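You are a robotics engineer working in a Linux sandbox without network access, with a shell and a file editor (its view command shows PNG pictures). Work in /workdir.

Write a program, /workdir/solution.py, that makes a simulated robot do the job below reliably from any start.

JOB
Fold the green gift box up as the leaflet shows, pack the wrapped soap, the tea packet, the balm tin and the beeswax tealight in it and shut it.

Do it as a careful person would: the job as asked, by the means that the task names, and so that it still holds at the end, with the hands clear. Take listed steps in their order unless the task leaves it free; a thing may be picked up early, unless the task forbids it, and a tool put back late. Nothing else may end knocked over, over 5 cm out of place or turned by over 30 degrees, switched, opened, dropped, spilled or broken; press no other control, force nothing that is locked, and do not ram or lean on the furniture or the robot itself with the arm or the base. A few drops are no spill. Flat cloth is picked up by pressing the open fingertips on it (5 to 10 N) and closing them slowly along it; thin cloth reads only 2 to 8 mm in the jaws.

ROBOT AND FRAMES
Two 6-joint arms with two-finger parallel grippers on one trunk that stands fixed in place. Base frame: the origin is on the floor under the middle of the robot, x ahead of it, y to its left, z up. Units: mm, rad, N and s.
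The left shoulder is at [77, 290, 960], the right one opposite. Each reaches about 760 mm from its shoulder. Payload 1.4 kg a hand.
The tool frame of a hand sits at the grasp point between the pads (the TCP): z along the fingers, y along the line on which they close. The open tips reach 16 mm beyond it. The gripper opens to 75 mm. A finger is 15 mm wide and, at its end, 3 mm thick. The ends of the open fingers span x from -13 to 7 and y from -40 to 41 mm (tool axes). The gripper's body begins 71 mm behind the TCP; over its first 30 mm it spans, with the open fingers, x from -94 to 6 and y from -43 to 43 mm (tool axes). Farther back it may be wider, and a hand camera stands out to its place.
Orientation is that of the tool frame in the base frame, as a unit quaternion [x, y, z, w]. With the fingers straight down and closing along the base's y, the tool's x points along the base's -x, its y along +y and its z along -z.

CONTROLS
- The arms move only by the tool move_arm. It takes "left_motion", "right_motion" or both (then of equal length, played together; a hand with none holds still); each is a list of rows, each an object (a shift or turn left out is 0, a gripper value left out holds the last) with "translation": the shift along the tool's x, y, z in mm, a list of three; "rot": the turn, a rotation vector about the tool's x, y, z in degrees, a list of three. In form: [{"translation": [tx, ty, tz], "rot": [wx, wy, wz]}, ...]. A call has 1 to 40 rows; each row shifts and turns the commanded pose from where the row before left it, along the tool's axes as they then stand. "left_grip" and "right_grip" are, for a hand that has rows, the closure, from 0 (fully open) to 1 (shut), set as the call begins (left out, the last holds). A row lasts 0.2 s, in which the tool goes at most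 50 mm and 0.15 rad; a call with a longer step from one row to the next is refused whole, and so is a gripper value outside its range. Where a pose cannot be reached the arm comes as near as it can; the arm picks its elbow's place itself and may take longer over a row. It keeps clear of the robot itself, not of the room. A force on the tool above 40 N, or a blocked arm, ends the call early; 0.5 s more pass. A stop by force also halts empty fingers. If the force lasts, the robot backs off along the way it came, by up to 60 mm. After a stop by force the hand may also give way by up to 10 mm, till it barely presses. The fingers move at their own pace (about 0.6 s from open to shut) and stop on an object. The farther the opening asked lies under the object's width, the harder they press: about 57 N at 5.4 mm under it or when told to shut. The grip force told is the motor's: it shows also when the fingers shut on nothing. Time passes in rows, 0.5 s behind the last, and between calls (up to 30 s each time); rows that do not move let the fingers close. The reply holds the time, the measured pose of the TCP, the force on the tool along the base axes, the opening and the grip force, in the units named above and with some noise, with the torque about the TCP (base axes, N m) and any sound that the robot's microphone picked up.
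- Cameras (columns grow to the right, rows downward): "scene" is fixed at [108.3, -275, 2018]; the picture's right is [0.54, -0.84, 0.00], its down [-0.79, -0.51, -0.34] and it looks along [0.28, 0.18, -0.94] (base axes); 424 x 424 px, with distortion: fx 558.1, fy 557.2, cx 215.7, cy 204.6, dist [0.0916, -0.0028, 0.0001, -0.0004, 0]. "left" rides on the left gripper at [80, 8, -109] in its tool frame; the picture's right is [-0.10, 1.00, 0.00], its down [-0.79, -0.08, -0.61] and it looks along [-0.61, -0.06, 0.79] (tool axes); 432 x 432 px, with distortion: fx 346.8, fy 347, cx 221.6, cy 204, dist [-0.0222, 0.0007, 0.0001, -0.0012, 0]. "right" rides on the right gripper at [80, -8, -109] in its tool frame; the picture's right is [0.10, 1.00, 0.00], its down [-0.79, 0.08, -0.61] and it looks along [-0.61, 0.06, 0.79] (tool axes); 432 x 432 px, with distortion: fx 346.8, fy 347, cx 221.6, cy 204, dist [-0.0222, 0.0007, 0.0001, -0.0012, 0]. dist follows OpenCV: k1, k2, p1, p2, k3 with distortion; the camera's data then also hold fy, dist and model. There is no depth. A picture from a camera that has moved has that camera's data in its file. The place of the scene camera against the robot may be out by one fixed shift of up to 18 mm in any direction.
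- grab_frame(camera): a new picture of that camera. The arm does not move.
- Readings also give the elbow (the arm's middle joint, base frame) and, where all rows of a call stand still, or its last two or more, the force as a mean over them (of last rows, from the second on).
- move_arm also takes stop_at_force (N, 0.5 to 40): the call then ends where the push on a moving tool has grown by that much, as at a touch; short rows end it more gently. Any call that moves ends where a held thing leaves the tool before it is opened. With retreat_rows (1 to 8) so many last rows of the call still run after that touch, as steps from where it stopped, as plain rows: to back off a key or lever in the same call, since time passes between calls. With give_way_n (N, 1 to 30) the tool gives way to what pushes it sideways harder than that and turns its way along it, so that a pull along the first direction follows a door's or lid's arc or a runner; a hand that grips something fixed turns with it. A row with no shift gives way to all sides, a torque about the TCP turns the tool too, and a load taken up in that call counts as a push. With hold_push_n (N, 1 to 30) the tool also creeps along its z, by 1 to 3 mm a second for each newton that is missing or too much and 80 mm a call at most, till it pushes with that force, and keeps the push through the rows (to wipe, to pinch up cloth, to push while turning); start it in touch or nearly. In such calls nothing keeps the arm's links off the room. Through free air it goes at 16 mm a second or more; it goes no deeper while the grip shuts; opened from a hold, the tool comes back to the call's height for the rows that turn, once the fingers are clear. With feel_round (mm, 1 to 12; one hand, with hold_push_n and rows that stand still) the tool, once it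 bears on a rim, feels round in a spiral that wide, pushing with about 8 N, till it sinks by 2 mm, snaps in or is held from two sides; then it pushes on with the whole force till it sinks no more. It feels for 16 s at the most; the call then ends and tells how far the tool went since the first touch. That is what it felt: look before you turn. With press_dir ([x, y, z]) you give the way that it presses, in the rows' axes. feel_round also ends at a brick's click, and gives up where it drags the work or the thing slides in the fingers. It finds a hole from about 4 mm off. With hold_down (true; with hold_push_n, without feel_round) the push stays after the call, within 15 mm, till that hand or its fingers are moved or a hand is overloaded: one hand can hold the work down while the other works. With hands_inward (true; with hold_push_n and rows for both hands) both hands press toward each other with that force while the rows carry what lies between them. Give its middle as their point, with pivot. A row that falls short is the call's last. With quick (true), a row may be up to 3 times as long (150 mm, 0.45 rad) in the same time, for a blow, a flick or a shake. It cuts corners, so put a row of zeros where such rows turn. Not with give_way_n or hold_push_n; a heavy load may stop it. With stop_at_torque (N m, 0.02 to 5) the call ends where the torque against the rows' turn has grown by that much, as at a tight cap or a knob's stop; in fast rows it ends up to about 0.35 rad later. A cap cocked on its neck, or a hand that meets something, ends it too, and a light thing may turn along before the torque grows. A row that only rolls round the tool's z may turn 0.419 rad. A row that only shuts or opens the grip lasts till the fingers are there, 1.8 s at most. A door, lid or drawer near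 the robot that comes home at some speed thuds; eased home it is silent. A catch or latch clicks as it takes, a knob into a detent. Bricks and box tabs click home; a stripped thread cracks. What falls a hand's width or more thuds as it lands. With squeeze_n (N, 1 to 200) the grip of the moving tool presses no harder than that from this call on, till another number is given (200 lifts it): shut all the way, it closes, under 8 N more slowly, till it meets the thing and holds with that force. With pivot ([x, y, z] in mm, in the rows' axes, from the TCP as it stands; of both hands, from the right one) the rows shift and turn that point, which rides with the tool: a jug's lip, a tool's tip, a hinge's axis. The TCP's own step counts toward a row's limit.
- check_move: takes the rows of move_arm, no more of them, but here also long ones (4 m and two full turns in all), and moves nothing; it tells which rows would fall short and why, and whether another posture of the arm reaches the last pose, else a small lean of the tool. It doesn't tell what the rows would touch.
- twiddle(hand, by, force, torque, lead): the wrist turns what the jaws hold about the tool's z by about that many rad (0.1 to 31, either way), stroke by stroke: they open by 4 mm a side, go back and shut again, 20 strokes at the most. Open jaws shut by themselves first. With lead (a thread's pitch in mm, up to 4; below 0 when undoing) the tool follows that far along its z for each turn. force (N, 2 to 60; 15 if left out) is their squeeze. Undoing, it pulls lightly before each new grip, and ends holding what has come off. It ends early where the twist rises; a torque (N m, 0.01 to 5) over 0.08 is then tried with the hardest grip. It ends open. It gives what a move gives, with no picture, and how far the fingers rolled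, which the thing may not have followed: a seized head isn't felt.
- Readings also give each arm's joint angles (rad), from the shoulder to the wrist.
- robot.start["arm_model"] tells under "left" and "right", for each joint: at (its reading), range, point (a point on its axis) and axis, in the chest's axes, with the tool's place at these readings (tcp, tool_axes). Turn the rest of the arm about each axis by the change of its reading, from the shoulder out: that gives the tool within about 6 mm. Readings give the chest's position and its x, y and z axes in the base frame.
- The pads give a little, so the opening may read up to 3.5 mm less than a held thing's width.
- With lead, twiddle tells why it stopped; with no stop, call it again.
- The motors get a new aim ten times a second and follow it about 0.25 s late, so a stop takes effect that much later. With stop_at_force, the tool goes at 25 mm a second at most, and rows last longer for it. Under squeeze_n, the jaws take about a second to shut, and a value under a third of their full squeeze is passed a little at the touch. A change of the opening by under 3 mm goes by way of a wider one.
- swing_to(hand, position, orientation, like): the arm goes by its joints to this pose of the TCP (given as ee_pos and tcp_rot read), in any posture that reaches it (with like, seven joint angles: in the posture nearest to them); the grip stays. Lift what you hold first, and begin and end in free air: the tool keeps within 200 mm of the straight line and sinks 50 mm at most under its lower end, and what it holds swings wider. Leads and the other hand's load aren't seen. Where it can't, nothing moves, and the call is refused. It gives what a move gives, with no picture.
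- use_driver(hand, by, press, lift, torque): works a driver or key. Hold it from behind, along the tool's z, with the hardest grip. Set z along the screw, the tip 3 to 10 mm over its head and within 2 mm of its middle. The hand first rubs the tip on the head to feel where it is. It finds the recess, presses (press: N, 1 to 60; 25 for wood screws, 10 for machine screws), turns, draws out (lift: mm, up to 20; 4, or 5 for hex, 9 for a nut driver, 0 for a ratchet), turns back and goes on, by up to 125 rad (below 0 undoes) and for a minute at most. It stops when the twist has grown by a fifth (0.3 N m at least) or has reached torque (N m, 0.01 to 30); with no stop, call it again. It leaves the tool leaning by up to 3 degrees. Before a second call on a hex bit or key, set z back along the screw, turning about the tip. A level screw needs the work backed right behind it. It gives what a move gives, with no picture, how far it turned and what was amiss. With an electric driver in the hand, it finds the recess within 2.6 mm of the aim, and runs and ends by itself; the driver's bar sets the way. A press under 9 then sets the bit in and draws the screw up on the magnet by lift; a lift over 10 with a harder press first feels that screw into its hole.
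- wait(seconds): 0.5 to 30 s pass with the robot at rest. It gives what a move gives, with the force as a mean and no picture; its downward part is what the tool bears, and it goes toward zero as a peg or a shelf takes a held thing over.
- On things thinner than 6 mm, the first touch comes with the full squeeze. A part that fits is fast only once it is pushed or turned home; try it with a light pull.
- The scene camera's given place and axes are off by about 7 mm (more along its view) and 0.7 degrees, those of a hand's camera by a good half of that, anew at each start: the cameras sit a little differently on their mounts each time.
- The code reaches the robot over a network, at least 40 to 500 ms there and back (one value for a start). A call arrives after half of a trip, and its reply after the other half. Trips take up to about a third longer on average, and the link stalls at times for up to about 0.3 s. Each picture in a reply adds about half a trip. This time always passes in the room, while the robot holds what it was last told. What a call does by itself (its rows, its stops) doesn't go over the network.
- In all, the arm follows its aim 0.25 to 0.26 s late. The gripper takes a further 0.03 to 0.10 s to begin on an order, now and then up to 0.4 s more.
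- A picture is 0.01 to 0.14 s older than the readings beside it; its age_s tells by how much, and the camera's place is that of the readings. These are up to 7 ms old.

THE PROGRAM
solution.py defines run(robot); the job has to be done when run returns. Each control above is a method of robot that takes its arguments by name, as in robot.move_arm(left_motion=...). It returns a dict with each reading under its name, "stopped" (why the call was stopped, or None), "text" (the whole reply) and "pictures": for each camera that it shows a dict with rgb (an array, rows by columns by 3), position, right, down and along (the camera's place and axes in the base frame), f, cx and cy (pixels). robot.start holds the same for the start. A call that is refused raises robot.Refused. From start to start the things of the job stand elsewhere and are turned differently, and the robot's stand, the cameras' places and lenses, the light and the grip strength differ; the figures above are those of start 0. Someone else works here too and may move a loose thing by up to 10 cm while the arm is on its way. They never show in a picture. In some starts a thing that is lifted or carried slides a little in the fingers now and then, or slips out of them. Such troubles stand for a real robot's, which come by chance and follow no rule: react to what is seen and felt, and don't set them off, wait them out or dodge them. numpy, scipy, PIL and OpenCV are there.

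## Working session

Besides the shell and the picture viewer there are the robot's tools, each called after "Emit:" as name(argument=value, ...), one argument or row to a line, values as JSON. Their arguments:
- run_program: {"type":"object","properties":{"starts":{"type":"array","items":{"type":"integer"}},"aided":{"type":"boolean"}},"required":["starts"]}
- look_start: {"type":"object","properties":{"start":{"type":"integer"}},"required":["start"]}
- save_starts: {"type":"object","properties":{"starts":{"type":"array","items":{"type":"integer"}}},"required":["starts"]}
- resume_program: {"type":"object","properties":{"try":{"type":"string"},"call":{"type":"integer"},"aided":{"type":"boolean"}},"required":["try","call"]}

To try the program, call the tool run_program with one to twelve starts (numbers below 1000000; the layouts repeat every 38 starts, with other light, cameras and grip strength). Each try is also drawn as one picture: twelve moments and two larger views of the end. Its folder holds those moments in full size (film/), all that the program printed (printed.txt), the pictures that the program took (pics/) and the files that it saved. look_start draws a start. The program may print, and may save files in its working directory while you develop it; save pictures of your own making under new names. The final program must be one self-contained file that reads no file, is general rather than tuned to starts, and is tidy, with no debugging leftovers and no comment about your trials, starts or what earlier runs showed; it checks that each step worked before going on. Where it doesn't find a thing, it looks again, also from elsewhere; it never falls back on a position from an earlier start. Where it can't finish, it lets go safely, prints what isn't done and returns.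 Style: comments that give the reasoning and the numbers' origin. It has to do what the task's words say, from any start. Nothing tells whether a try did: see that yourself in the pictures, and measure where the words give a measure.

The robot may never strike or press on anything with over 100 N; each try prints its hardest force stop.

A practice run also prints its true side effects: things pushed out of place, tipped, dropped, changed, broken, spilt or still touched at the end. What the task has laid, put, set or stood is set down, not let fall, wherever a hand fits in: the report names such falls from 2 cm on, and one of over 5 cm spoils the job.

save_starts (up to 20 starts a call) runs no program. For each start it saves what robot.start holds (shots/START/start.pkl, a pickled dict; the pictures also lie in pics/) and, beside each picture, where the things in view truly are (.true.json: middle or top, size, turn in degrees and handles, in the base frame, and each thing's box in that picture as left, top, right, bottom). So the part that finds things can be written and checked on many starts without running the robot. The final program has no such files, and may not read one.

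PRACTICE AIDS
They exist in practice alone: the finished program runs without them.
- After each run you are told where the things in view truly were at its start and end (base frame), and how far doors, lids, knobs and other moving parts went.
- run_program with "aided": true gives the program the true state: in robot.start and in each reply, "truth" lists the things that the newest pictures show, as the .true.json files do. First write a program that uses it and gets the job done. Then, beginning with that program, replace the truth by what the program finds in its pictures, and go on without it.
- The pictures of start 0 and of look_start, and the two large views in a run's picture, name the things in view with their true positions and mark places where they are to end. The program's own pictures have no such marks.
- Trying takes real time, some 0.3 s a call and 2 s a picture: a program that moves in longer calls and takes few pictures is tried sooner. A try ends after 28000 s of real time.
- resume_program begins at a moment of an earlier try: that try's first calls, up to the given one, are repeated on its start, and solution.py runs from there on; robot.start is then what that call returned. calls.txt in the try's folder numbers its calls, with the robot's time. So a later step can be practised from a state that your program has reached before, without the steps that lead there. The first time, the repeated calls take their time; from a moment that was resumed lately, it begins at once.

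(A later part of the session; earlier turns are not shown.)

```bash
cd /workdir; cat src/a_head.py src/b_arm.py
```

```text
"""Fold the green gift box, pack the four gifts and shut it.

The blank is the one known shape in view, so the hand cameras and the soft arms
are first calibrated on it. After that the program keeps a model of the box (its
place and the angle of every crease), fits it to new pictures after each step,
and goes on only when the fit shows that the step has worked.

Units: mm and N; joint angles in rad; crease angles, headings and leans in degrees.
"""
import re
from collections import Counter, namedtuple
from contextlib import suppress
from functools import cache
from itertools import product

import cv2
import numpy as np
from scipy import ndimage
from scipy.optimize import brentq
from scipy.spatial import cKDTree
from scipy.spatial.distance import cdist
from scipy.spatial.transform import Rotation
import pickle, time  #DBG
np.set_printoptions(precision=1, suppress=True, linewidth=200)  #DBG

DEG = np.pi / 180
EX, EY, EZ = np.eye(3)
ZERO = np.zeros(3)
TABLE = 730.0  # height of the work top; the calibration takes up what it is out by


class Trouble(Exception):
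    """A step cannot be done, or has not worked."""


class Stopped(Trouble):
    """The robot has ended a move early."""


class CutShort(Trouble):
    """The robot has kept an arm from coming too near itself."""


class GiveUp(Exception):
    """Trying again is of no more use."""


def unit(v):
    v = np.asarray(v, float)
    return v / np.linalg.norm(v, axis=-1, keepdims=True)


def cross(a, b):
    """Cross product of two plain vectors, without numpy's overhead."""
    return np.array([a[1] * b[2] - a[2] * b[1], a[2] * b[0] - a[0] * b[2], a[0] * b[1] - a[1] * b[0]])


def turn(vector):
    """Rotation matrix of a rotation vector (rad)."""
    return cv2.Rodrigues(np.asarray(vector, float))[0]


def turn_between(a, b):
    """Rotation vector that takes the axes a to the axes b, in the axes a."""
    return Rotation.from_matrix(a.T @ b).as_rotvec()


def spin(degrees):
    return turn(EZ * degrees * DEG)


def heading(v):
    return np.arctan2(v[1], v[0]) / DEG


def wrap(degrees, period=360):
    return (degrees + period / 2) % period - period / 2


def sin(degrees):
    return np.sin(degrees * DEG)


def cos(degrees):
    return np.cos(degrees * DEG)


def blend(first, last, steps):
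    """Even steps from first (left out) to last."""
    return np.linspace(np.array(first, float), np.array(last, float), steps + 1)[1:]

# ---------------------------------------------------------------- the arms

HANDS = ('left', 'right')
OTHER = {'left': 'right', 'right': 'left'}
SIDE = {'left': 1.0, 'right': -1.0}

# Joints, links and ranges as robot.start["arm_model"] gives them. The third of
# the seven joint readings never moves. The first is kept from swinging back to the trunk.
MOVING = [0, 1, 3, 4, 5, 6]
Q_MIN = np.array([-1.4, -1.536, 0.24, -1.536, 0.035, -2.059])
Q_MAX = np.array([1.62, 2.059, 3.054, 1.536, 3.107, 2.059])
UPPER_ARM, FOREARM, CRANK = 264.0, np.hypot(245, 60), np.arctan2(245, 60) - np.pi / 2
WRIST = np.array([44, 0, 166.3])  # the TCP seen from the wrist, tool axes
TIP = np.array([0, 0, 16.0])

# How the joints give, from comparing commands, readings and pictures: the
# motors' stiffness (N m/rad), the lag that friction leaves behind a command,
# the play between motor and link, and the links' sag (rad per N m of weight).
STIFFNESS = np.array([80, 80, 80, 10, 10, 10.0])
LAG = np.array([8, 22, 18, 15, 16, 16]) * 1e-3
PLAY = np.array([0.2, 0.1, 0.02, 0.05, 0.13, 0.11]) * DEG
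SAG = np.array([0, 0.05, 0, 0.4, 0.3, 0]) * DEG


def shoulder(hand):
    return np.array([60, 300 * SIDE[hand], 960.0])


def forward(hand, q):
    """TCP, tool axes, and a point on each joint's axis with its direction."""
    side = SIDE[hand]
    plane = turn(-side * q[0] * EZ)
    pitch = q[1] + q[2] + q[3]
    points = [shoulder(hand)]
    for length, angle in ((20, np.pi / 2), (UPPER_ARM, q[1]), (FOREARM, q[1] + q[2] + CRANK), (74, pitch)):
        points.append(points[-1] + length * (plane[:, 0] * np.sin(angle) + EZ * np.cos(angle)))
    pitched = plane @ turn(pitch * EY)
    tool = pitched @ turn(-side * (q[4] - np.pi / 2) * EX) @ turn(-side * q[5] * EZ)
    axes = [-side * EZ, plane[:, 1], plane[:, 1], plane[:, 1], -side * pitched[:, 0], -side * tool[:, 2]]
    return points[-1] + tool @ WRIST, tool, np.array(points + points[-1:]), np.array(axes)


def inverse(hand, p, tool):
    """Joint angles for one pose or an array of poses (elbow up).

    Also gives the reach left over (in 100 mm) and the joints' points and axes.
    """
    side, origin = SIDE[hand], shoulder(hand)
    wrist = p - tool @ WRIST - origin
    yaw = np.arctan2(wrist[..., 1], wrist[..., 0])
    out = np.stack([np.cos(yaw), np.sin(yaw), 0 * yaw], -1)
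    across = np.stack([-np.sin(yaw), np.cos(yaw), 0 * yaw], -1)
    m0, m1, m2 = (out[..., None] * tool).sum(-2), (across[..., None] * tool).sum(-2), tool[..., 2, :]
    swing = np.arcsin(np.clip(-m1[..., 2], -1, 1))
    pitch = np.arctan2(m0[..., 2], m2[..., 2]) % (2 * np.pi)
    c, s = np.cos(pitch), np.sin(pitch)
    roll = np.arctan2(np.cos(swing) * m1[..., 0] + np.sin(swing) * (s * m0[..., 0] + c * m2[..., 0]),
                      c * m0[..., 0] - s * m2[..., 0])
    r, z = np.hypot(wrist[..., 0], wrist[..., 1]) - 20 - 74 * s, wrist[..., 2] - 74 * c
    span = np.hypot(r, z)
    elbow = np.arccos(np.clip((span ** 2 - UPPER_ARM ** 2 - FOREARM ** 2) / (2 * UPPER_ARM * FOREARM), -1, 1))
    lift = np.arctan2(r, z) - np.arctan2(FOREARM * np.sin(elbow), UPPER_ARM + FOREARM * np.cos(elbow))
    q = np.stack([-side * yaw, lift, elbow - CRANK, pitch - lift - elbow + CRANK,
                  np.pi / 2 - side * swing, -side * roll], -1)

    def along(angle):
        return out * np.sin(angle)[..., None] + EZ * np.cos(angle)[..., None]

    points = np.stack([0 * out, 20 * out, 20 * out + UPPER_ARM * along(lift),
                       wrist - 74 * along(pitch), wrist, wrist], -2) + origin
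    axes = np.stack([0 * out - side * EZ, across, across, across,
                     -side * along(pitch + np.pi / 2), -side * tool[..., 2]], -2)
    return q, (512 - span) / 100, points, axes


def weight_torques(hand, q):
    """Torque of the arm's own weight on each joint (N m); masses fitted to the sag."""
    _, tool, points, axes = forward(hand, q)
    masses = np.array([1.47, 0.98, 0.47, 0.4, 0.75]) * 9.81e-3
    centres = np.vstack([(points[1:4] + points[2:5]) / 2, points[4] + tool[:, 2] * 20, points[4] + tool @ [5, 0, 80]])
    levers = centres[None] - points[:, None]
    carried = np.arange(1, 6)[None] >= np.arange(6)[:, None]
    return ((levers[..., 0] * axes[:, 1:2] - levers[..., 1] * axes[:, :1]) * carried) @ masses


def strain(levers, axes, lead):
    """Share of the allowed lead of the command over the joints that a push uses.

    The robot calls the arm blocked when the wrist's pitch trails by about 0.13
    rad, another joint by 0.18 rad or the tool by 140 mm; friction takes its part.
    """
    shift = np.linalg.norm((levers * lead[..., None]).sum(-2), axis=-1)
    twist = np.linalg.norm((axes * lead[..., None]).sum(-2), axis=-1)
    return np.max([np.abs(lead[..., 3]) / 0.108, np.abs(lead).max(-1) / 0.15, shift / 102, twist / 0.29], 0)


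def strongest_press(place, points, axes):
    """The hardest that the arm can press down at a place of its tool (N); takes arrays too."""
    levers = np.cross(axes, place[..., None, :] - points)
    return 1 / strain(levers, axes, levers[..., 2] / 1000 / STIFFNESS)


@cache
def hand_balls(hand, opening):
    """The hand as balls (x, y, z, radius) in the tool frame."""
    parts = [((-12, 0, -72, 20), (-80, 0, -72, 20), 4), ((-44, 0, -100, 32), (-44, 0, -166, 32), 4),
             ((88, 8 * SIDE[hand], -120, 22),) * 2 + (1,), ((62, 6 * SIDE[hand], -122, 10), (0, 0, -122, 10), 4)]
    for k in (1, -1):
        parts += [((0, k * (opening / 2 + 2), 11, 5), (-3, k * (opening / 2 + 7), -45, 12), 6),
                  ((-12, k * (opening / 2 + 3), 2, 5), (-88, k * (opening / 2 + 10), -58, 14), 7),
                  ((-12, k * 44, -72, 18), (-84, k * 44, -72, 18), 4)]
    return np.vstack([np.linspace(*part) for part in parts])


# The fingers' ends are there to touch the card and the table; all else keeps off.
ENDS = hand_balls('left', 0)[:, 2] >= -15
# The balls that follow the hand's: wrist motor, wrist, forearm, upper arm.
ARM_RADII = [34] * 2 + [34] * 3 + [36, 34, 36, 42, 48, 50, 50] + [42, 42, 46, 50, 54]
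MOTOR, UPPER = len(ENDS) + 1, len(ENDS) + 12
OUTERMOST = [4, 6, 8, 10, 13, 18, 22, 25, 26, 29, 30, 35, 39, 42, 43, 46, 47, 48, *range(49, 64, 2)]


def ball_gap(a, b):
    return (cdist(a[:, :3], b[:, :3]) - a[:, 3:] - b[:, 3]).min()


class Pose:
    """Where a point of the tool is to be, with what axes, and how it is to push."""

    def __init__(self, place, axes, point=TIP, force=ZERO, second=None):
        self.axes, self.point = axes, np.asarray(point, float)
        self.p = np.asarray(place, float) - axes @ self.point
        self.pushes = [(self.point, force)] + ([second] if second else [])

    @property
    def place(self):
        return self.p + self.axes @ self.point

    def moved(self, shift):
        return Pose(self.place + shift, self.axes, self.point)

    def within(self, frame):
        """This pose in the room, when it is given in the frame of a box or a gift."""
        (_, force), *more = [(point, frame.axes @ force) for point, force in self.pushes]
        return Pose(frame.p + frame.axes @ self.place, frame.axes @ self.axes, self.point, force, *more)

    def line_to(self, goal, step):
        """Poses from here to the goal, no more than step mm and 0.1 rad apart."""
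        rotation = turn_between(self.axes, goal.axes)
        count = int(max(np.linalg.norm(goal.p - self.p) / step, np.linalg.norm(rotation) / 0.1) + 1)
        return [Pose(self.p + (goal.p - self.p) * f, self.axes @ turn(rotation * f), ZERO) for f in blend(0, 1, count)]


class Arm:
    """One arm: its readings, its calibration and the command it was last given."""

    def __init__(self, hand, start):
        self.hand, self.origin = hand, shoulder(hand)
        # Found by the calibration: the joints' zeros, then shift and turn of
        # the shoulder, then shift and turn of the camera on its mount.
        self.errors = np.zeros(18)
        self.load = np.zeros((0, 3))  # corners of what the hand carries, tool frame
        self.pinching = False  # whether the jaws are meant to be holding something
        self.read(start)
        self.forget_command()

    def read(self, reply):
        self.read_p = np.array(reply[self.hand + '_ee_pos'])
        self.read_axes = Rotation.from_quat(reply[self.hand + '_tcp_rot']).as_matrix()
        self.q = inverse(self.hand, self.read_p, self.read_axes)[0]
        self.opening = reply[self.hand + '_opening']
        self.force = np.array(reply[self.hand + '_force'])
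        self.torque = np.array(reply[self.hand + '_torque'])

    def forget_command(self, trim=0):
        """After a stop the robot's command is where the arm stands."""
        self.command, self.aim = self.q.copy(), self.q.copy()
        self.way, self.lead, self.trim = np.zeros(6), np.zeros(6), np.zeros(6) + trim

    def lean_on_play(self):
        """Which side of its play each joint lies on: its motor has last pulled toward the command."""
        return np.clip((self.q - self.command) / (0.6 * LAG), -1, 1)

    def true(self, q, play=0):
        """As forward(), for where the arm truly is at the readings q."""
        p, tool, points, axes = forward(self.hand, q + self.errors[:6] + SAG * weight_torques(self.hand, q) + PLAY * play)
        tilt = turn(self.errors[9:12])
        return self.to_room(p), tilt @ tool, self.to_room(points), axes @ tilt.T

    def to_room(self, points):
        return self.origin + (points - self.origin) @ turn(self.errors[9:12]).T + self.errors[6:9]

    def pose(self):
        p, tool = self.true(self.q, self.lean_on_play())[:2]
        return Pose(p, tool, ZERO)

    def aimed_pose(self):
        p, tool = self.true(self.aim)[:2]
        return Pose(p, tool, ZERO)

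    def where(self, point):
        """Where a point of the tool truly is."""
        pose = self.pose()
        return pose.p + pose.axes @ point

    def solve(self, p, tool):
        """Readings at which the tool is at these true poses (sag aside), and the room to the joints' stops."""
        tilt = turn(self.errors[9:12])
        links, reach, points, axes = inverse(self.hand, self.origin + (p - self.origin - self.errors[6:9]) @ tilt,
                                             tilt.T @ tool)
        q = links - self.errors[:6]
        room = np.minimum(np.minimum(q, links) - Q_MIN, Q_MAX - np.maximum(q, links)).min(-1)
        return q, np.minimum(room, reach), self.to_room(points), axes

    def balls(self, p, tool, points, opening):
        """The hand, the wrist with its motor, the forearm and the upper arm as balls; takes arrays of poses too."""
        hand = hand_balls(self.hand, round(opening))
        t = np.linspace(0, 1, 7)[:, None]
        post, root, elbow, cuff, wrist = (points[..., None, k, :] for k in range(5))
        motor = unit(np.cross(wrist - cuff, np.cross(EZ, root - post)))
        centres = np.concatenate([hand[:, :3] @ np.swapaxes(tool, -1, -2) + p[..., None, :],
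                                  wrist + motor * [[42], [80]], wrist + (cuff - wrist) * t[::3],
                                  cuff + (elbow - cuff) * t, root + (elbow - root) * t[2:]], -2)
        radii = np.broadcast_to(np.r_[hand[:, 3], ARM_RADII], centres.shape[:-1])
        return np.concatenate([centres, radii[..., None]], -1)

    def balls_at(self, q, opening):
        return self.balls(*self.true(q)[:3], opening)

    def balls_now(self):
        return self.balls_at(self.q, self.opening)

    def target(self, pose):
        """Joint readings for a pose, and the lead beyond them that makes its push."""
        axes = pose.axes
        for _ in range(20):
            q, room, points, joint_axes = self.solve(pose.place - axes @ pose.point, axes)
            if room >= 0.04:
                break
            # At the edge of the range, keep the point and lean the hand outward.
            axes = turn(unit(cross(pose.place - self.origin, EZ)) * DEG) @ axes
        else:
            raise Trouble('the %s arm cannot reach %s' % (self.hand, pose.place.round()))
        p = pose.place - axes @ pose.point
        lead = sum(np.cross(joint_axes, p + axes @ point - points) @ force for point, force in pose.pushes)
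        lead = lead / 1000 / STIFFNESS
        lead /= max(1, strain(np.cross(joint_axes, p - points), joint_axes, lead))
        return np.r_[q - SAG * weight_torques(self.hand, q), lead]

    def correct(self, target):
        """Trim the command so that joints which have stuck short of the target get there."""
        error = target[:6] - self.q - PLAY * self.lean_on_play()
        stuck = np.abs(error) > 0.003
        lead = self.command - self.q - target[6:]
        self.aim, self.way = target[:6], np.where(stuck, np.sign(error), self.way)
        wanted = self.q + target[6:] + lead - np.clip(lead, -LAG, LAG) + 0.8 * error + LAG * self.way
        self.trim = np.where(stuck, wanted, self.command) - self.aim - target[6:] - (LAG + PLAY) * self.way

    def joint_line(self, start, goal):
        """Targets along a straight line of the joints, as fast as rows may go, easing in at the end."""
        poses = [forward(self.hand, q)[:2] for q in np.linspace(start, goal, 9)]
        pace = max(max(np.linalg.norm(a[0] - b[0]) / 40, np.linalg.norm(turn_between(a[1], b[1])) / 0.125)
                   for a, b in zip(poses, poses[1:]))
        count = int(8 * pace) + 1
        return [np.r_[start + (goal - start) * k / (count + 0.4), np.zeros(6)]
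                for k in [*range(1, count + 1), count + 0.3, count + 0.4]]

    def rows(self, targets):
        """Rows for move_arm. Each joint is led by its friction's lag, the way it is going."""
        rows = []
        p0, tool0 = forward(self.hand, self.command)[:2]
        for target in targets:
            self.way = np.clip(self.way + (target[:6] - self.aim) / 0.002, -1, 1)
            self.aim, self.lead = target[:6], target[6:]
            command = np.clip(self.aim + (LAG + PLAY) * self.way + self.trim + target[6:], Q_MIN + 0.03, Q_MAX - 0.03)
            while True:
                p, tool = forward(self.hand, command)[:2]
                rotation = turn_between(tool0, tool)
                excess = max(np.linalg.norm(p - p0) / 49, np.linalg.norm(rotation) / 0.147)
                if excess <= 1:
                    break
                command = self.command + (command - self.command) * 0.98 / excess
            rows.append({'translation': (tool0.T @ (p - p0)).tolist(), 'rot': (rotation / DEG).tolist()})
            self.command, p0, tool0 = command, p, tool
        return rows
```

```bash
cd /workdir; cat src/c_box.py src/d_see.py
```

```text
# ---------------------------------------------------------------- the box

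CARD = 3.0  # thickness of the board


def mirrored(outline):
    return [(-x, y) for x, y in outline[::-1]]


def both_halves(half):
    return half + mirrored(half)


# The flat blank, measured in calibrated pictures: x across, y from the middle
# of the base toward the lid. Each panel has its parent, a point of its crease,
# the way out from that crease, and its outline.
PANELS = {
    'base': (None, None, None, both_halves([(86.4, -69), (86.4, 69)])),
    'front': ('base', (0, -69), (0, -1), both_halves([(88.4, -119), (88.4, -69)])),
    'top': ('front', (0, -119), (0, -1), both_halves([(84.4, -124.8), (84.4, -119)])),
    'inner': ('top', (0, -124.8), (0, -1), both_halves([(81.4, -173.3), (84.4, -124.8)])),
    'back': ('base', (0, 69), (0, 1), both_halves([(87.2, 69), (87.2, 118)])),
    'lid': ('back', (0, 118), (0, 1), both_halves([(83.5, 118), (83.5, 246)])),
    'flap': ('lid', (0, 246), (0, 1), both_halves([(78.3, 246), (66.3, 287.6)])),
}
HALF_PANELS = {
    'side': ('base', (86.4, 0), (1, 0), [(86.4, -66.3), (136.3, -66.3), (136.3, 66.3), (86.4, 66.3)]),
    'front ear': ('side', (86.4, -66.3), (0, -1),
                  [(90.8, -126.3), (124.6, -126.3), (134.4, -106), (134.4, -66.3), (90.8, -66.3)]),
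    'back ear': ('side', (86.4, 66.3), (0, 1),
                 [(90.6, 66.3), (134.5, 66.3), (134.5, 101.8), (124.6, 122), (90.6, 122)]),
    'wing': ('lid', (82, 195), (1, 0),
             [(82, 123.9), (92, 126.6), (102, 133.7), (110, 144), (118, 157.3), (124, 169.8), (124, 223.8), (82, 240.7)]),
    'tab': ('inner', (48, -173.3), (0, -1), [(32, -176), (64, -176), (65.5, -173.3), (30.5, -173.3)]),
}
for _name, (_parent, _point, _out, _outline) in HALF_PANELS.items():
    for _mark, _sign in (('+', 1), ('-', -1)):
        PANELS[_name + _mark] = (_parent + _mark * (_parent in HALF_PANELS), (_point[0] * _sign, _point[1]),
                                 (_out[0] * _sign, _out[1]), _outline if _sign > 0 else mirrored(_outline))
NAMES = list(PANELS)
CREASES = [name for name in NAMES[1:] if not name.startswith('tab')]
SLOT = (29.5, 66.5, -65, -60.4)  # |x| and y of the two slots in the base


def family(name):
    """A panel and all that hang on it."""
    return [name] + [kin for child in NAMES if PANELS[child][0] == name for kin in family(child)]


class Plate:
    """A panel as a convex solid, with points along its rim and over its face."""

    def __init__(self, outline):
        corners = np.c_[outline, np.zeros(len(outline))]
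        sides = np.roll(corners, -1, 0) - corners
        outward = unit(np.cross(sides, EZ))
        self.corners = corners
        self.normals = np.vstack([EZ, -EZ, outward])
        self.offsets = np.r_[CARD, 0, (outward * corners).sum(1)]
        counts = (np.linalg.norm(sides, axis=1) // 5).astype(int)
        self.rim = np.vstack([c + s * (np.arange(n)[:, None] + 0.5) / max(n, 1) for c, s, n in zip(corners, sides, counts)])
        self.rim_way = np.repeat(unit(sides), counts, 0)
        low, high = corners.min(0), corners.max(0)
        grid = np.array(list(product(np.arange(low[0], high[0], 16), np.arange(low[1], high[1], 16), [0])))
        grid = grid[(grid @ outward.T < self.offsets[2:] - 4).all(1)]
        self.cloud = np.vstack([corners, self.rim[::2], grid]) + EZ * CARD / 2

    def hit(self, origin, rays):
        """Where rays (in the blank's frame) first meet the plate, and whether on a face."""
        speed = self.normals @ rays.T
        with np.errstate(divide='ignore', invalid='ignore'):
            depth = (self.offsets - self.normals @ origin)[:, None].astype(np.float32) / speed
        entries = np.where(speed < 0, depth, 0)
        enter, leave = entries.max(0), np.where(speed > 0, depth, np.inf).min(0)
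        return np.where((enter < leave) & (enter > 0), enter, np.inf), entries[:2].max(0) >= enter


PLATES = {name: Plate(panel[3]) for name, panel in PANELS.items()}


class Box:
    """Place and heading of the base on the table, and each crease's angle from flat."""

    def __init__(self, place, yaw, angles=None):
        self.p, self.yaw, self.axes = np.array([*place, TABLE][:3], float), yaw, spin(yaw)
        self.angles = {name: float((angles or {}).get(name, 0)) for name in NAMES}
        self.frames = {'base': (self.axes, self.p)}

    def bent(self, angles):
        return Box(self.p, self.yaw, {**self.angles, **angles})

    def bend(self, name):
        """A crease's angle; the two creases at the wall's top count as one."""
        return self.angles[name] + self.angles['inner'] * (name == 'top')

    def at(self, *local):
        return self.p + self.axes @ local

    def local(self, points):
        return (points - self.p) @ self.axes

    def frame(self, name):
        """Axes and origin that take the flat blank's coordinates to the room, for one panel."""
        if name not in self.frames:
            parent, point, out, _ = PANELS[name]
            axes, origin = self.frame(parent)
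            point = np.array([*point, CARD / 2])
            fold = turn(cross([*out, 0], EZ) * self.angles[name] * DEG)
            self.frames[name] = axes @ fold, origin + axes @ (point - fold @ point)
        return self.frames[name]

    def on(self, name, points):
        axes, origin = self.frame(name)
        return np.asarray(points, float) @ axes.T + origin

    def crease(self, name):
        """A point of the crease, the way out from it with the panel unfolded, and the axis of the fold."""
        parent, point, out, _ = PANELS[name]
        axes = self.frame(parent)[0]
        return self.on(parent, [*point, CARD / 2]), axes @ [*out, 0], axes @ cross([*out, 0], EZ)

    def cloud(self, without=()):
        return np.vstack([self.on(name, PLATES[name].cloud) for name in NAMES if name not in without])

    def cast(self, origin, rays, names=NAMES):
        """For each ray: depth of the nearest panel, its index (-1 for none), and whether it shows green."""
        depth = np.full(len(rays), np.inf)
        index, green = np.full(len(rays), -1), np.zeros(len(rays), bool)
        for name in names:
            axes, shift = self.frame(name)
            start, ways = (origin - shift) @ axes, rays @ axes
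            near, face = PLATES[name].hit(start, ways)
            first = np.nonzero(near < depth)[0]
            depth[first], index[first], green[first] = near[first], NAMES.index(name), face[first]
            if name == 'base':
                x, y, _ = (start + ways[first] * near[first, None]).T
                green[first] &= ~((np.abs(x) > SLOT[0]) & (np.abs(x) < SLOT[1]) & (y > SLOT[2]) & (y < SLOT[3]))
        return depth, index, green

    def corners(self, names=NAMES):
        return np.vstack([self.on(name, PLATES[name].corners) for name in names])

    def rims(self, names):
        """Points on the rims of both faces of some panels, the rims' directions, and the panels' indices."""
        parts = [(self.on(name, plate.rim + EZ * z), plate.rim_way @ self.frame(name)[0].T, [k] * len(plate.rim))
                 for k, (name, plate) in enumerate(PLATES.items()) if name in names for z in (0, CARD)]
        return [np.concatenate(part) for part in zip(*parts)]

# ---------------------------------------------------------------- seeing the box

def camera_pose(picture):
    axes = np.column_stack([picture['right'], picture['down'], picture['along']])
    return np.array(picture['position'], float), Rotation.from_matrix(axes).as_matrix()


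def sample(image, pixels, border=cv2.BORDER_REPLICATE):
    return cv2.remap(image, pixels.astype(np.float32), None, cv2.INTER_LINEAR, borderMode=border)


def twist(point, axis):
    """A turn about an axis through a point, as the speed of the origin and the spin."""
    return np.r_[cross(point, axis), axis]


def slides_and_turns(point, axes):
    return [np.r_[axis, ZERO] for axis in axes.T] + [twist(point, axis) for axis in axes.T]


class Camera:
    """A hand camera: its lens, and its seat on the hand."""

    def __init__(self, arm, picture):
        self.arm = arm
        self.focus = np.array([picture['f'], picture.get('fy', picture['f'])])
        self.centre = np.array([picture['cx'], picture['cy']])
        self.size = np.array(picture['rgb'].shape[1::-1])
        position, axes = camera_pose(picture)
        self.given = arm.read_axes.T @ (position - arm.read_p), arm.read_axes.T @ axes

    def seat(self, slack=0):
        """The camera's true place and axes in the tool frame."""
        errors = self.arm.errors[12:] + slack
        return self.given[0] + errors[:3], turn(errors[3:]) @ self.given[1]

    def pixels(self, local):
        return local[..., :2] / np.maximum(local[..., 2:], 1) * self.focus + self.centre

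    def within(self, pixels):
        return ((pixels > 2) & (pixels < self.size - 3)).all(-1)

    def hand_mask(self, opening):
        """Pixels that the camera's own hand may cover."""
        place, axes = self.seat()
        mask = np.zeros(self.size[::-1], np.uint8)
        solids = [list(product((-80, 8), (-55, 55), (-58, -75)))]
        # A finger's corners as x, thickness and z; it is straight on the camera's side.
        for k, part in product((1, -1), ([(6, 3, 16), (-4, 3, 16), (6, 7, -14), (-30, 7, -14)],
                                         [(6, 7, -14), (-30, 7, -14), (8, 26, -60), (-70, 26, -60)])):
            solids.append([(x, k * (opening / 2 + y), z) for x, thick, z in part for y in (0, thick)])
        for solid in solids:
            cv2.fillConvexPoly(mask, cv2.convexHull(self.pixels((solid - place) @ axes).astype(np.int32)), 1)
        rim = 13 if self.arm.errors.any() else 41  # wide until the camera's seat is known
        return cv2.dilate(mask, cv2.getStructuringElement(cv2.MORPH_ELLIPSE, (rim, rim)))


class View:
    """A picture, freed of distortion, with the arm's state when it was taken."""

    def __init__(self, camera, picture, in_the_way):
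        self.camera, self.arm, self.in_the_way = camera, camera.arm, in_the_way
        self.opening, self.play = self.arm.opening, self.arm.lean_on_play()
        lens = np.vstack([np.c_[np.diag(camera.focus), camera.centre], EZ])
        rgb = cv2.undistort(np.ascontiguousarray(picture['rgb']), lens, np.array(picture.get('dist', [0.0] * 5)))
        self.rgb = rgb.astype(np.float32)
        position, axes = camera_pose(picture)
        tool = axes @ camera.given[1].T
        self.q = inverse(self.arm.hand, position - tool @ camera.given[0], tool)[0]
        self.slack = np.zeros(6)  # what the calibration leaves unexplained in this one picture
        # Green over red is about +0.3 on the card, 0 on the robot and -0.2 on wood, in sun or shade.
        red, green = self.rgb[..., 0], self.rgb[..., 1]
        self.excess = green - red
        self.greenness = cv2.GaussianBlur(self.excess / (green + red + 20), (0, 0), 0.6)
        self.place()
        self.mask()

    def place(self):
        """Set the camera's pose from the calibration as it now stands."""
        self.tool_p, self.tool, self.joints, self.joint_axes = self.arm.true(self.q, self.play)
        place, axes = self.camera.seat(self.slack)
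        self.p, self.axes = self.tool_p + self.tool @ place, self.tool @ axes

    def mask(self, gifts=()):
        """Mark what the robot hides, and where it or a gift may stand in front of the card."""
        self.hidden = self.camera.hand_mask(self.opening)
        for ball in self.in_the_way:
            depth = (ball[:3] - self.p) @ self.axes[:, 2]
            if depth > ball[3] + 20:
                size = (ball[3] * 1.3 + 12) * self.camera.focus[0] / depth
                cv2.circle(self.hidden, self.project(ball[:3]).astype(int).tolist(), int(size), 1, -1)
        covered = self.hidden.copy()
        for gift in gifts:
            corners = gift.corners(5)
            if ((corners - self.p) @ self.axes[:, 2]).min() > 20:
                cv2.fillConvexPoly(covered, cv2.convexHull(self.project(corners).astype(np.int32)), 1)
        self.covered = covered.astype(np.float32)
        self.unknown = self.covered * (self.greenness < 0.14)

    def project(self, points):
        return self.camera.pixels((points - self.p) @ self.axes)

    def rays(self, pixels):
        flat = (pixels - self.camera.centre) / self.camera.focus
        return np.concatenate([flat, np.ones_like(flat[..., :1])], -1) @ self.axes.T

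    def feet(self, points, height=0.0):
        """Where the lines of sight through points meet a level plane."""
        rays = points - self.p
        return self.p + rays * (TABLE + height - self.p[2]) / np.minimum(rays[..., 2:], -1e-3)

    def shows(self, pixels):
        return (sample(self.hidden, pixels) == 0) & self.camera.within(pixels)

    def gains(self, points, normals):
        """How far points move along directions in the picture (px) with a twist."""
        local = (points - self.p) @ self.axes
        gain = normals * self.camera.focus / local[:, 2:]
        gain = np.c_[gain, -(gain * local[:, :2]).sum(1) / local[:, 2]] @ self.axes.T
        return np.c_[gain, np.cross(points, gain)]

    def seen(self, pixels):
        """+1 where the picture is green, -1 where it is not, 0 where it cannot tell."""
        vote = np.clip((self.greenness - 0.12) / 0.08, -1, 1) * (1 - self.unknown)
        return sample(vote, pixels, cv2.BORDER_CONSTANT)

    def error_twists(self):
        """How the camera moves with each of the arm's 18 errors."""
        return np.array([twist(p, a) for p, a in zip(self.joints, self.joint_axes)]
                        + slides_and_turns(self.joints[0], np.eye(3)) + slides_and_turns(self.p, self.tool))

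    def edges(self, box, reach, names=NAMES):
        """Look for the box's green edges within reach (px) of where the model has them.

        Gives, for each edge point that should show: its panel, how far off it
        was found (nan if not at all), and the change of that with a twist.
        """
        points, ways, panel = box.rims(names)
        pixels = self.project(points)
        keep = self.camera.within(pixels) & ((points - self.p) @ self.axes[:, 2] > 60)
        points, ways, panel, pixels = points[keep], ways[keep], panel[keep], pixels[keep]
        normal = unit((self.project(points + ways) - pixels)[:, ::-1] * [1, -1] + 1e-9)
        # An edge shows where the model is green on one side only, by this panel's doing.
        sides = np.vstack([pixels + 0.3 * normal, pixels - 0.3 * normal])
        _, index, green = (a.reshape(2, -1) for a in box.cast(self.p, self.rays(sides)))
        keep = (green[0] != green[1]) & (index == panel).any(0)
        normal = np.where(green[0, :, None], -normal, normal)
        points, panel, pixels, normal = points[keep], panel[keep], pixels[keep], normal[keep]
        if not len(points):
            return panel, np.zeros(0), np.zeros((0, 6))
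        steps = np.arange(-reach - 1.5, reach + 1.6, 0.5)
        line = pixels[:, None] + normal[:, None] * steps[:, None]
        greenness, excess = sample(self.greenness, line), sample(self.excess, line)
        clear = (sample(self.unknown, line) < 0.1) & self.camera.within(line)
        steps = steps[3:-3]
        fall = (greenness[:, :-6] - greenness[:, 6:]) * (greenness[:, :-6] > 0.1) * (greenness[:, 6:] < 0.13)
        fall *= clear[:, :-6] & clear[:, 6:]
        best = (fall * np.exp(-0.5 * (steps / reach) ** 2)).argmax(1)
        found = fall[np.arange(len(best)), best] > 0.1
        # The ratio's edge leans toward the darker side; the plain difference's does not.
        slope = (excess[:, 2:-4] - excess[:, 4:-2]) * (np.abs(steps - steps[best, None]) < 2.1)
        slope = np.maximum(slope - 0.5 * slope.max(1, keepdims=True), 0) + 1e-9
        miss = np.where(found, (slope * steps).sum(1) / slope.sum(1), np.nan)
        keep = found | clear[:, len(steps) // 2 + 6]
        return panel[keep], miss[keep], self.gains(points, normal)[keep]


def fingertips(views):
    """Where the open fingertips are in the pictures of one camera, as pairs of tool point and pixel.

    In the mean of pictures from several sides only the hand stays sharp and dark.
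    """
    view, cell, found = views[0], 0.25, []
    mean = np.mean([other.rgb[..., 1] for other in views], 0)
    for k in (1, -1):
        z, y = np.mgrid[0:28:cell, 28:52:cell]
        plane = np.stack([np.full(z.shape, 5.8), k * y, z], -1)  # the fingers' straight side
        patch = sample(mean, view.project(view.tool_p + plane @ view.tool.T))
        finger, ground = np.percentile(patch[:24], 15), np.median(patch[-24:])
        labels = ndimage.label(patch < 0.4 * finger + 0.6 * ground)[0]
        dark = labels == np.bincount(labels[0], minlength=2)[1:].argmax() + 1
        end = np.nonzero(dark.any(1))[0].max(initial=0)
        if ground > finger + 30 and 30 < end < 100:
            # 3 mm from its end, a finger's outside is 41 mm from the middle.
            outer = np.nonzero(dark[end - 12])[0].max()
            pixel = view.project(view.tool_p + view.tool @ plane[end, outer])
            found.append((view, np.array([5.8, k * 41, 16]), pixel))
    return found


# Spread of an arm's errors from start to start (see Arm.errors), and of one picture's slack.
ERROR_SPREAD = np.array([0.01, 0.015, 0.015, 0.06, 0.04, 0.06, 12, 12, 8] + [0.015] * 3 + [4] * 3 + [0.007] * 3)
SLACK_SPREAD = np.array([0.3] * 3 + [0.0012] * 3)
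CARRIES = np.array([[name in family(crease) for crease in CREASES] for name in NAMES])


def box_state(box):
    return np.r_[box.p[:2], box.yaw, [box.angles[name] for name in CREASES]]


def box_from(state):
    return Box(state[:2], state[2], dict(zip(CREASES, state[3:])))


def fit_boxes(groups, reaches, calibrate=False, tips=(), names=NAMES):
    """Fit boxes to the edges in their views, by reweighted least squares.

    Each group is a box, the spread of its state (as in box_state), and the views
    that show it. With calibrate, the arms' errors are fitted along. Gives each
    box with the spread left and the share of its edges that lie where they should.
    """
    arms = {view.arm.hand: view.arm for _, _, views in groups for view in views}
    size = len(CREASES) + 3
    first = np.concatenate([box_state(box) for box, _, _ in groups] + [np.zeros(18)] * 2)
    spread = np.concatenate([spread for _, spread, _ in groups] + [ERROR_SPREAD] * 2)
    state = first.copy()
    columns = {hand: size * len(groups) + 18 * k + np.arange(18) for k, hand in enumerate(HANDS)}
    if calibrate:
        for hand, arm in arms.items():
            state[columns[hand]] = arm.errors
    for reach in reaches:
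        normal, pull = np.diag(spread ** -2.0), (first - state) / spread ** 2
        slacks, shares = [], []
        for g, (_, _, views) in enumerate(groups):
            own = size * g + np.arange(size)
            box = box_from(state[own])
            twists = np.array([np.r_[EX, ZERO], np.r_[EY, ZERO], twist(box.p, EZ * DEG)]
                              + [twist(point, axis * DEG) for point, _, axis in map(box.crease, CREASES)])
            misses = []
            for view in views:
                view.place()
                panel, miss, gain = view.edges(box, reach, names)
                misses.append(miss)
                found = np.isfinite(miss)
                panel, miss, gain = panel[found], miss[found], gain[found]
                by_error = -gain @ view.error_twists().T
                slopes = np.c_[gain @ twists.T * np.c_[np.ones((len(miss), 3)), CARRIES[panel]], by_error * calibrate]
                # Neighbouring points share their errors, so each counts as a quarter.
                scale = max(0.7, reach / 4)
                weight = (1 / (1 + (miss / scale) ** 2) / scale ** 2 / 4)[:, None]
                # The picture's slack is solved for and taken out of the joint problem.
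                by_slack = by_error[:, 12:]
                loose = np.linalg.inv(by_slack.T @ (by_slack * weight) + np.diag(SLACK_SPREAD ** -2.0))
                coupling = slopes.T @ (by_slack * weight)
                slack_pull = (by_slack * weight).T @ miss - view.slack / SLACK_SPREAD ** 2
                used = np.r_[own, columns[view.arm.hand]]
                normal[np.ix_(used, used)] += slopes.T @ (slopes * weight) - coupling @ loose @ coupling.T
                pull[used] += (slopes * weight).T @ miss - coupling @ loose @ slack_pull
                slacks.append((view, used, loose, coupling, slack_pull))
            misses = np.concatenate(misses)
            shares.append((np.abs(misses) < 1.5).sum() / (len(misses) + 10))
        for view, point, pixel in tips:
            point = view.tool_p + view.tool @ point
            slopes = -view.gains(np.array([point, point]), np.eye(2)) @ view.error_twists()[12:].T
            used = columns[view.arm.hand][12:]
            normal[np.ix_(used, used)] += slopes.T @ slopes  # found to about a pixel
            pull[used] += slopes.T @ (pixel - view.project(point))
        covariance = np.linalg.inv(normal)
        step = covariance @ pull
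        state += step
        if calibrate:
            for hand, arm in arms.items():
                arm.errors = state[columns[hand]]
        for view, used, loose, coupling, slack_pull in slacks:
            view.slack = view.slack + loose @ (slack_pull - coupling.T @ step[used])
            view.place()
    left = np.sqrt(np.diag(covariance))
    fit_boxes.left = left  #DBG
    return [(box_from(state[size * g:size * (g + 1)]), left[size * g:size * (g + 1)], share)
            for g, share in enumerate(shares)]


def table_grid(low, high, cell, height=0.0):
    x, y = np.meshgrid(np.arange(low[0], high[0], cell), np.arange(low[1], high[1], cell), indexing='ij')
    return np.stack([x, y, np.full(x.shape, TABLE + height)], -1)


def paint(image, cells, value):
    """Fill the hull of points that are given as row and column."""
    hull = cv2.convexHull(np.round(np.clip(cells[:, 1::-1], -2000, 2000) * 16).astype(np.int32))
    cv2.fillConvexPoly(image, hull, value, shift=4)


def search_box(views, box, radius, yaws, play):
    """The place within radius of the box, and the heading among yaws, that covers the green best.

    Pictures and the box's shadow from each camera are laid on the table and slid
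    over each other. Each picture may be out by play (mm).
    """
    cell, half = 5.0, 330.0
    grid = table_grid(box.p - radius - half, box.p + radius + half + 1, cell, CARD)
    pictures = [view.seen(view.project(grid)) for view in views]
    spread = np.ones((2 * int(play / cell) + 1,) * 2, np.uint8)
    best = (-np.inf, box)
    for yaw in yaws:
        turned, total = Box(box.p, yaw, box.angles), 0
        for view, picture in zip(views, pictures):
            shadow = np.zeros((int(2 * half / cell) + 1,) * 2, np.float32)
            for name, plate in PLATES.items():
                paint(shadow, (view.feet(turned.on(name, plate.corners + EZ * CARD), CARD) - box.p + half) / cell, 1)
            score = cv2.matchTemplate(picture, shadow, cv2.TM_CCORR)
            total = total + cv2.dilate(score, spread) + 0.2 * score
        at = np.unravel_index(total.argmax(), total.shape)
        if total[at] > best[0]:
            best = total[at], Box(box.p[:2] - radius + np.array(at) * cell, yaw, box.angles)
    return best[1], best[0] * cell ** 2



def scan_crease(views, box, name):
    """Try a crease at all angles, and keep the one at which its panel's edges show best."""
    # The wall's top is too narrow to show, so it is judged by the inner wall, and folds first.
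    shown = 'inner' if name == 'top' else name
    length = np.ptp(PLATES[shown].corners @ [*PANELS[shown][2], 0])
    best = (-np.inf, box)
    for angle in np.arange(-50 if 'ear' in name else -5, 190 if name == 'top' else 130, 200 / length):
        trial = box.bent({'top': min(angle, 90), 'inner': max(angle - 90, 0)} if name == 'top' else {name: angle})
        miss = np.concatenate([view.edges(trial, 3, [shown])[1] for view in views])
        score = np.nansum(1.6 - (miss / 3.5) ** 2) - 0.6 * len(miss) - 0.05 * abs(angle - box.bend(name))
        best = max(best, (score, trial), key=lambda entry: entry[0])
    return best[1]


def measure_box(views, guess, unsure):
    """Fit the box to views, from a guess in which the creases `unsure` (parents first) may be far off."""
    loose = [kin for name in unsure for kin in family(name)]
    spread = np.r_[8, 8, 3, [3] * len(CREASES)]
    for view in views:
        view.slack = np.zeros(6)
    box = fit_boxes([(guess, spread, views)], (18, 12, 7, 4), names=[n for n in NAMES if n not in loose])[0][0]
    for name in unsure:
        box = scan_crease(views, box, name)
    spread[3:] += 7 * np.isin(CREASES, loose)
    return fit_boxes([(box, spread, views)], (6, 4, 3, 3))[0]
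```

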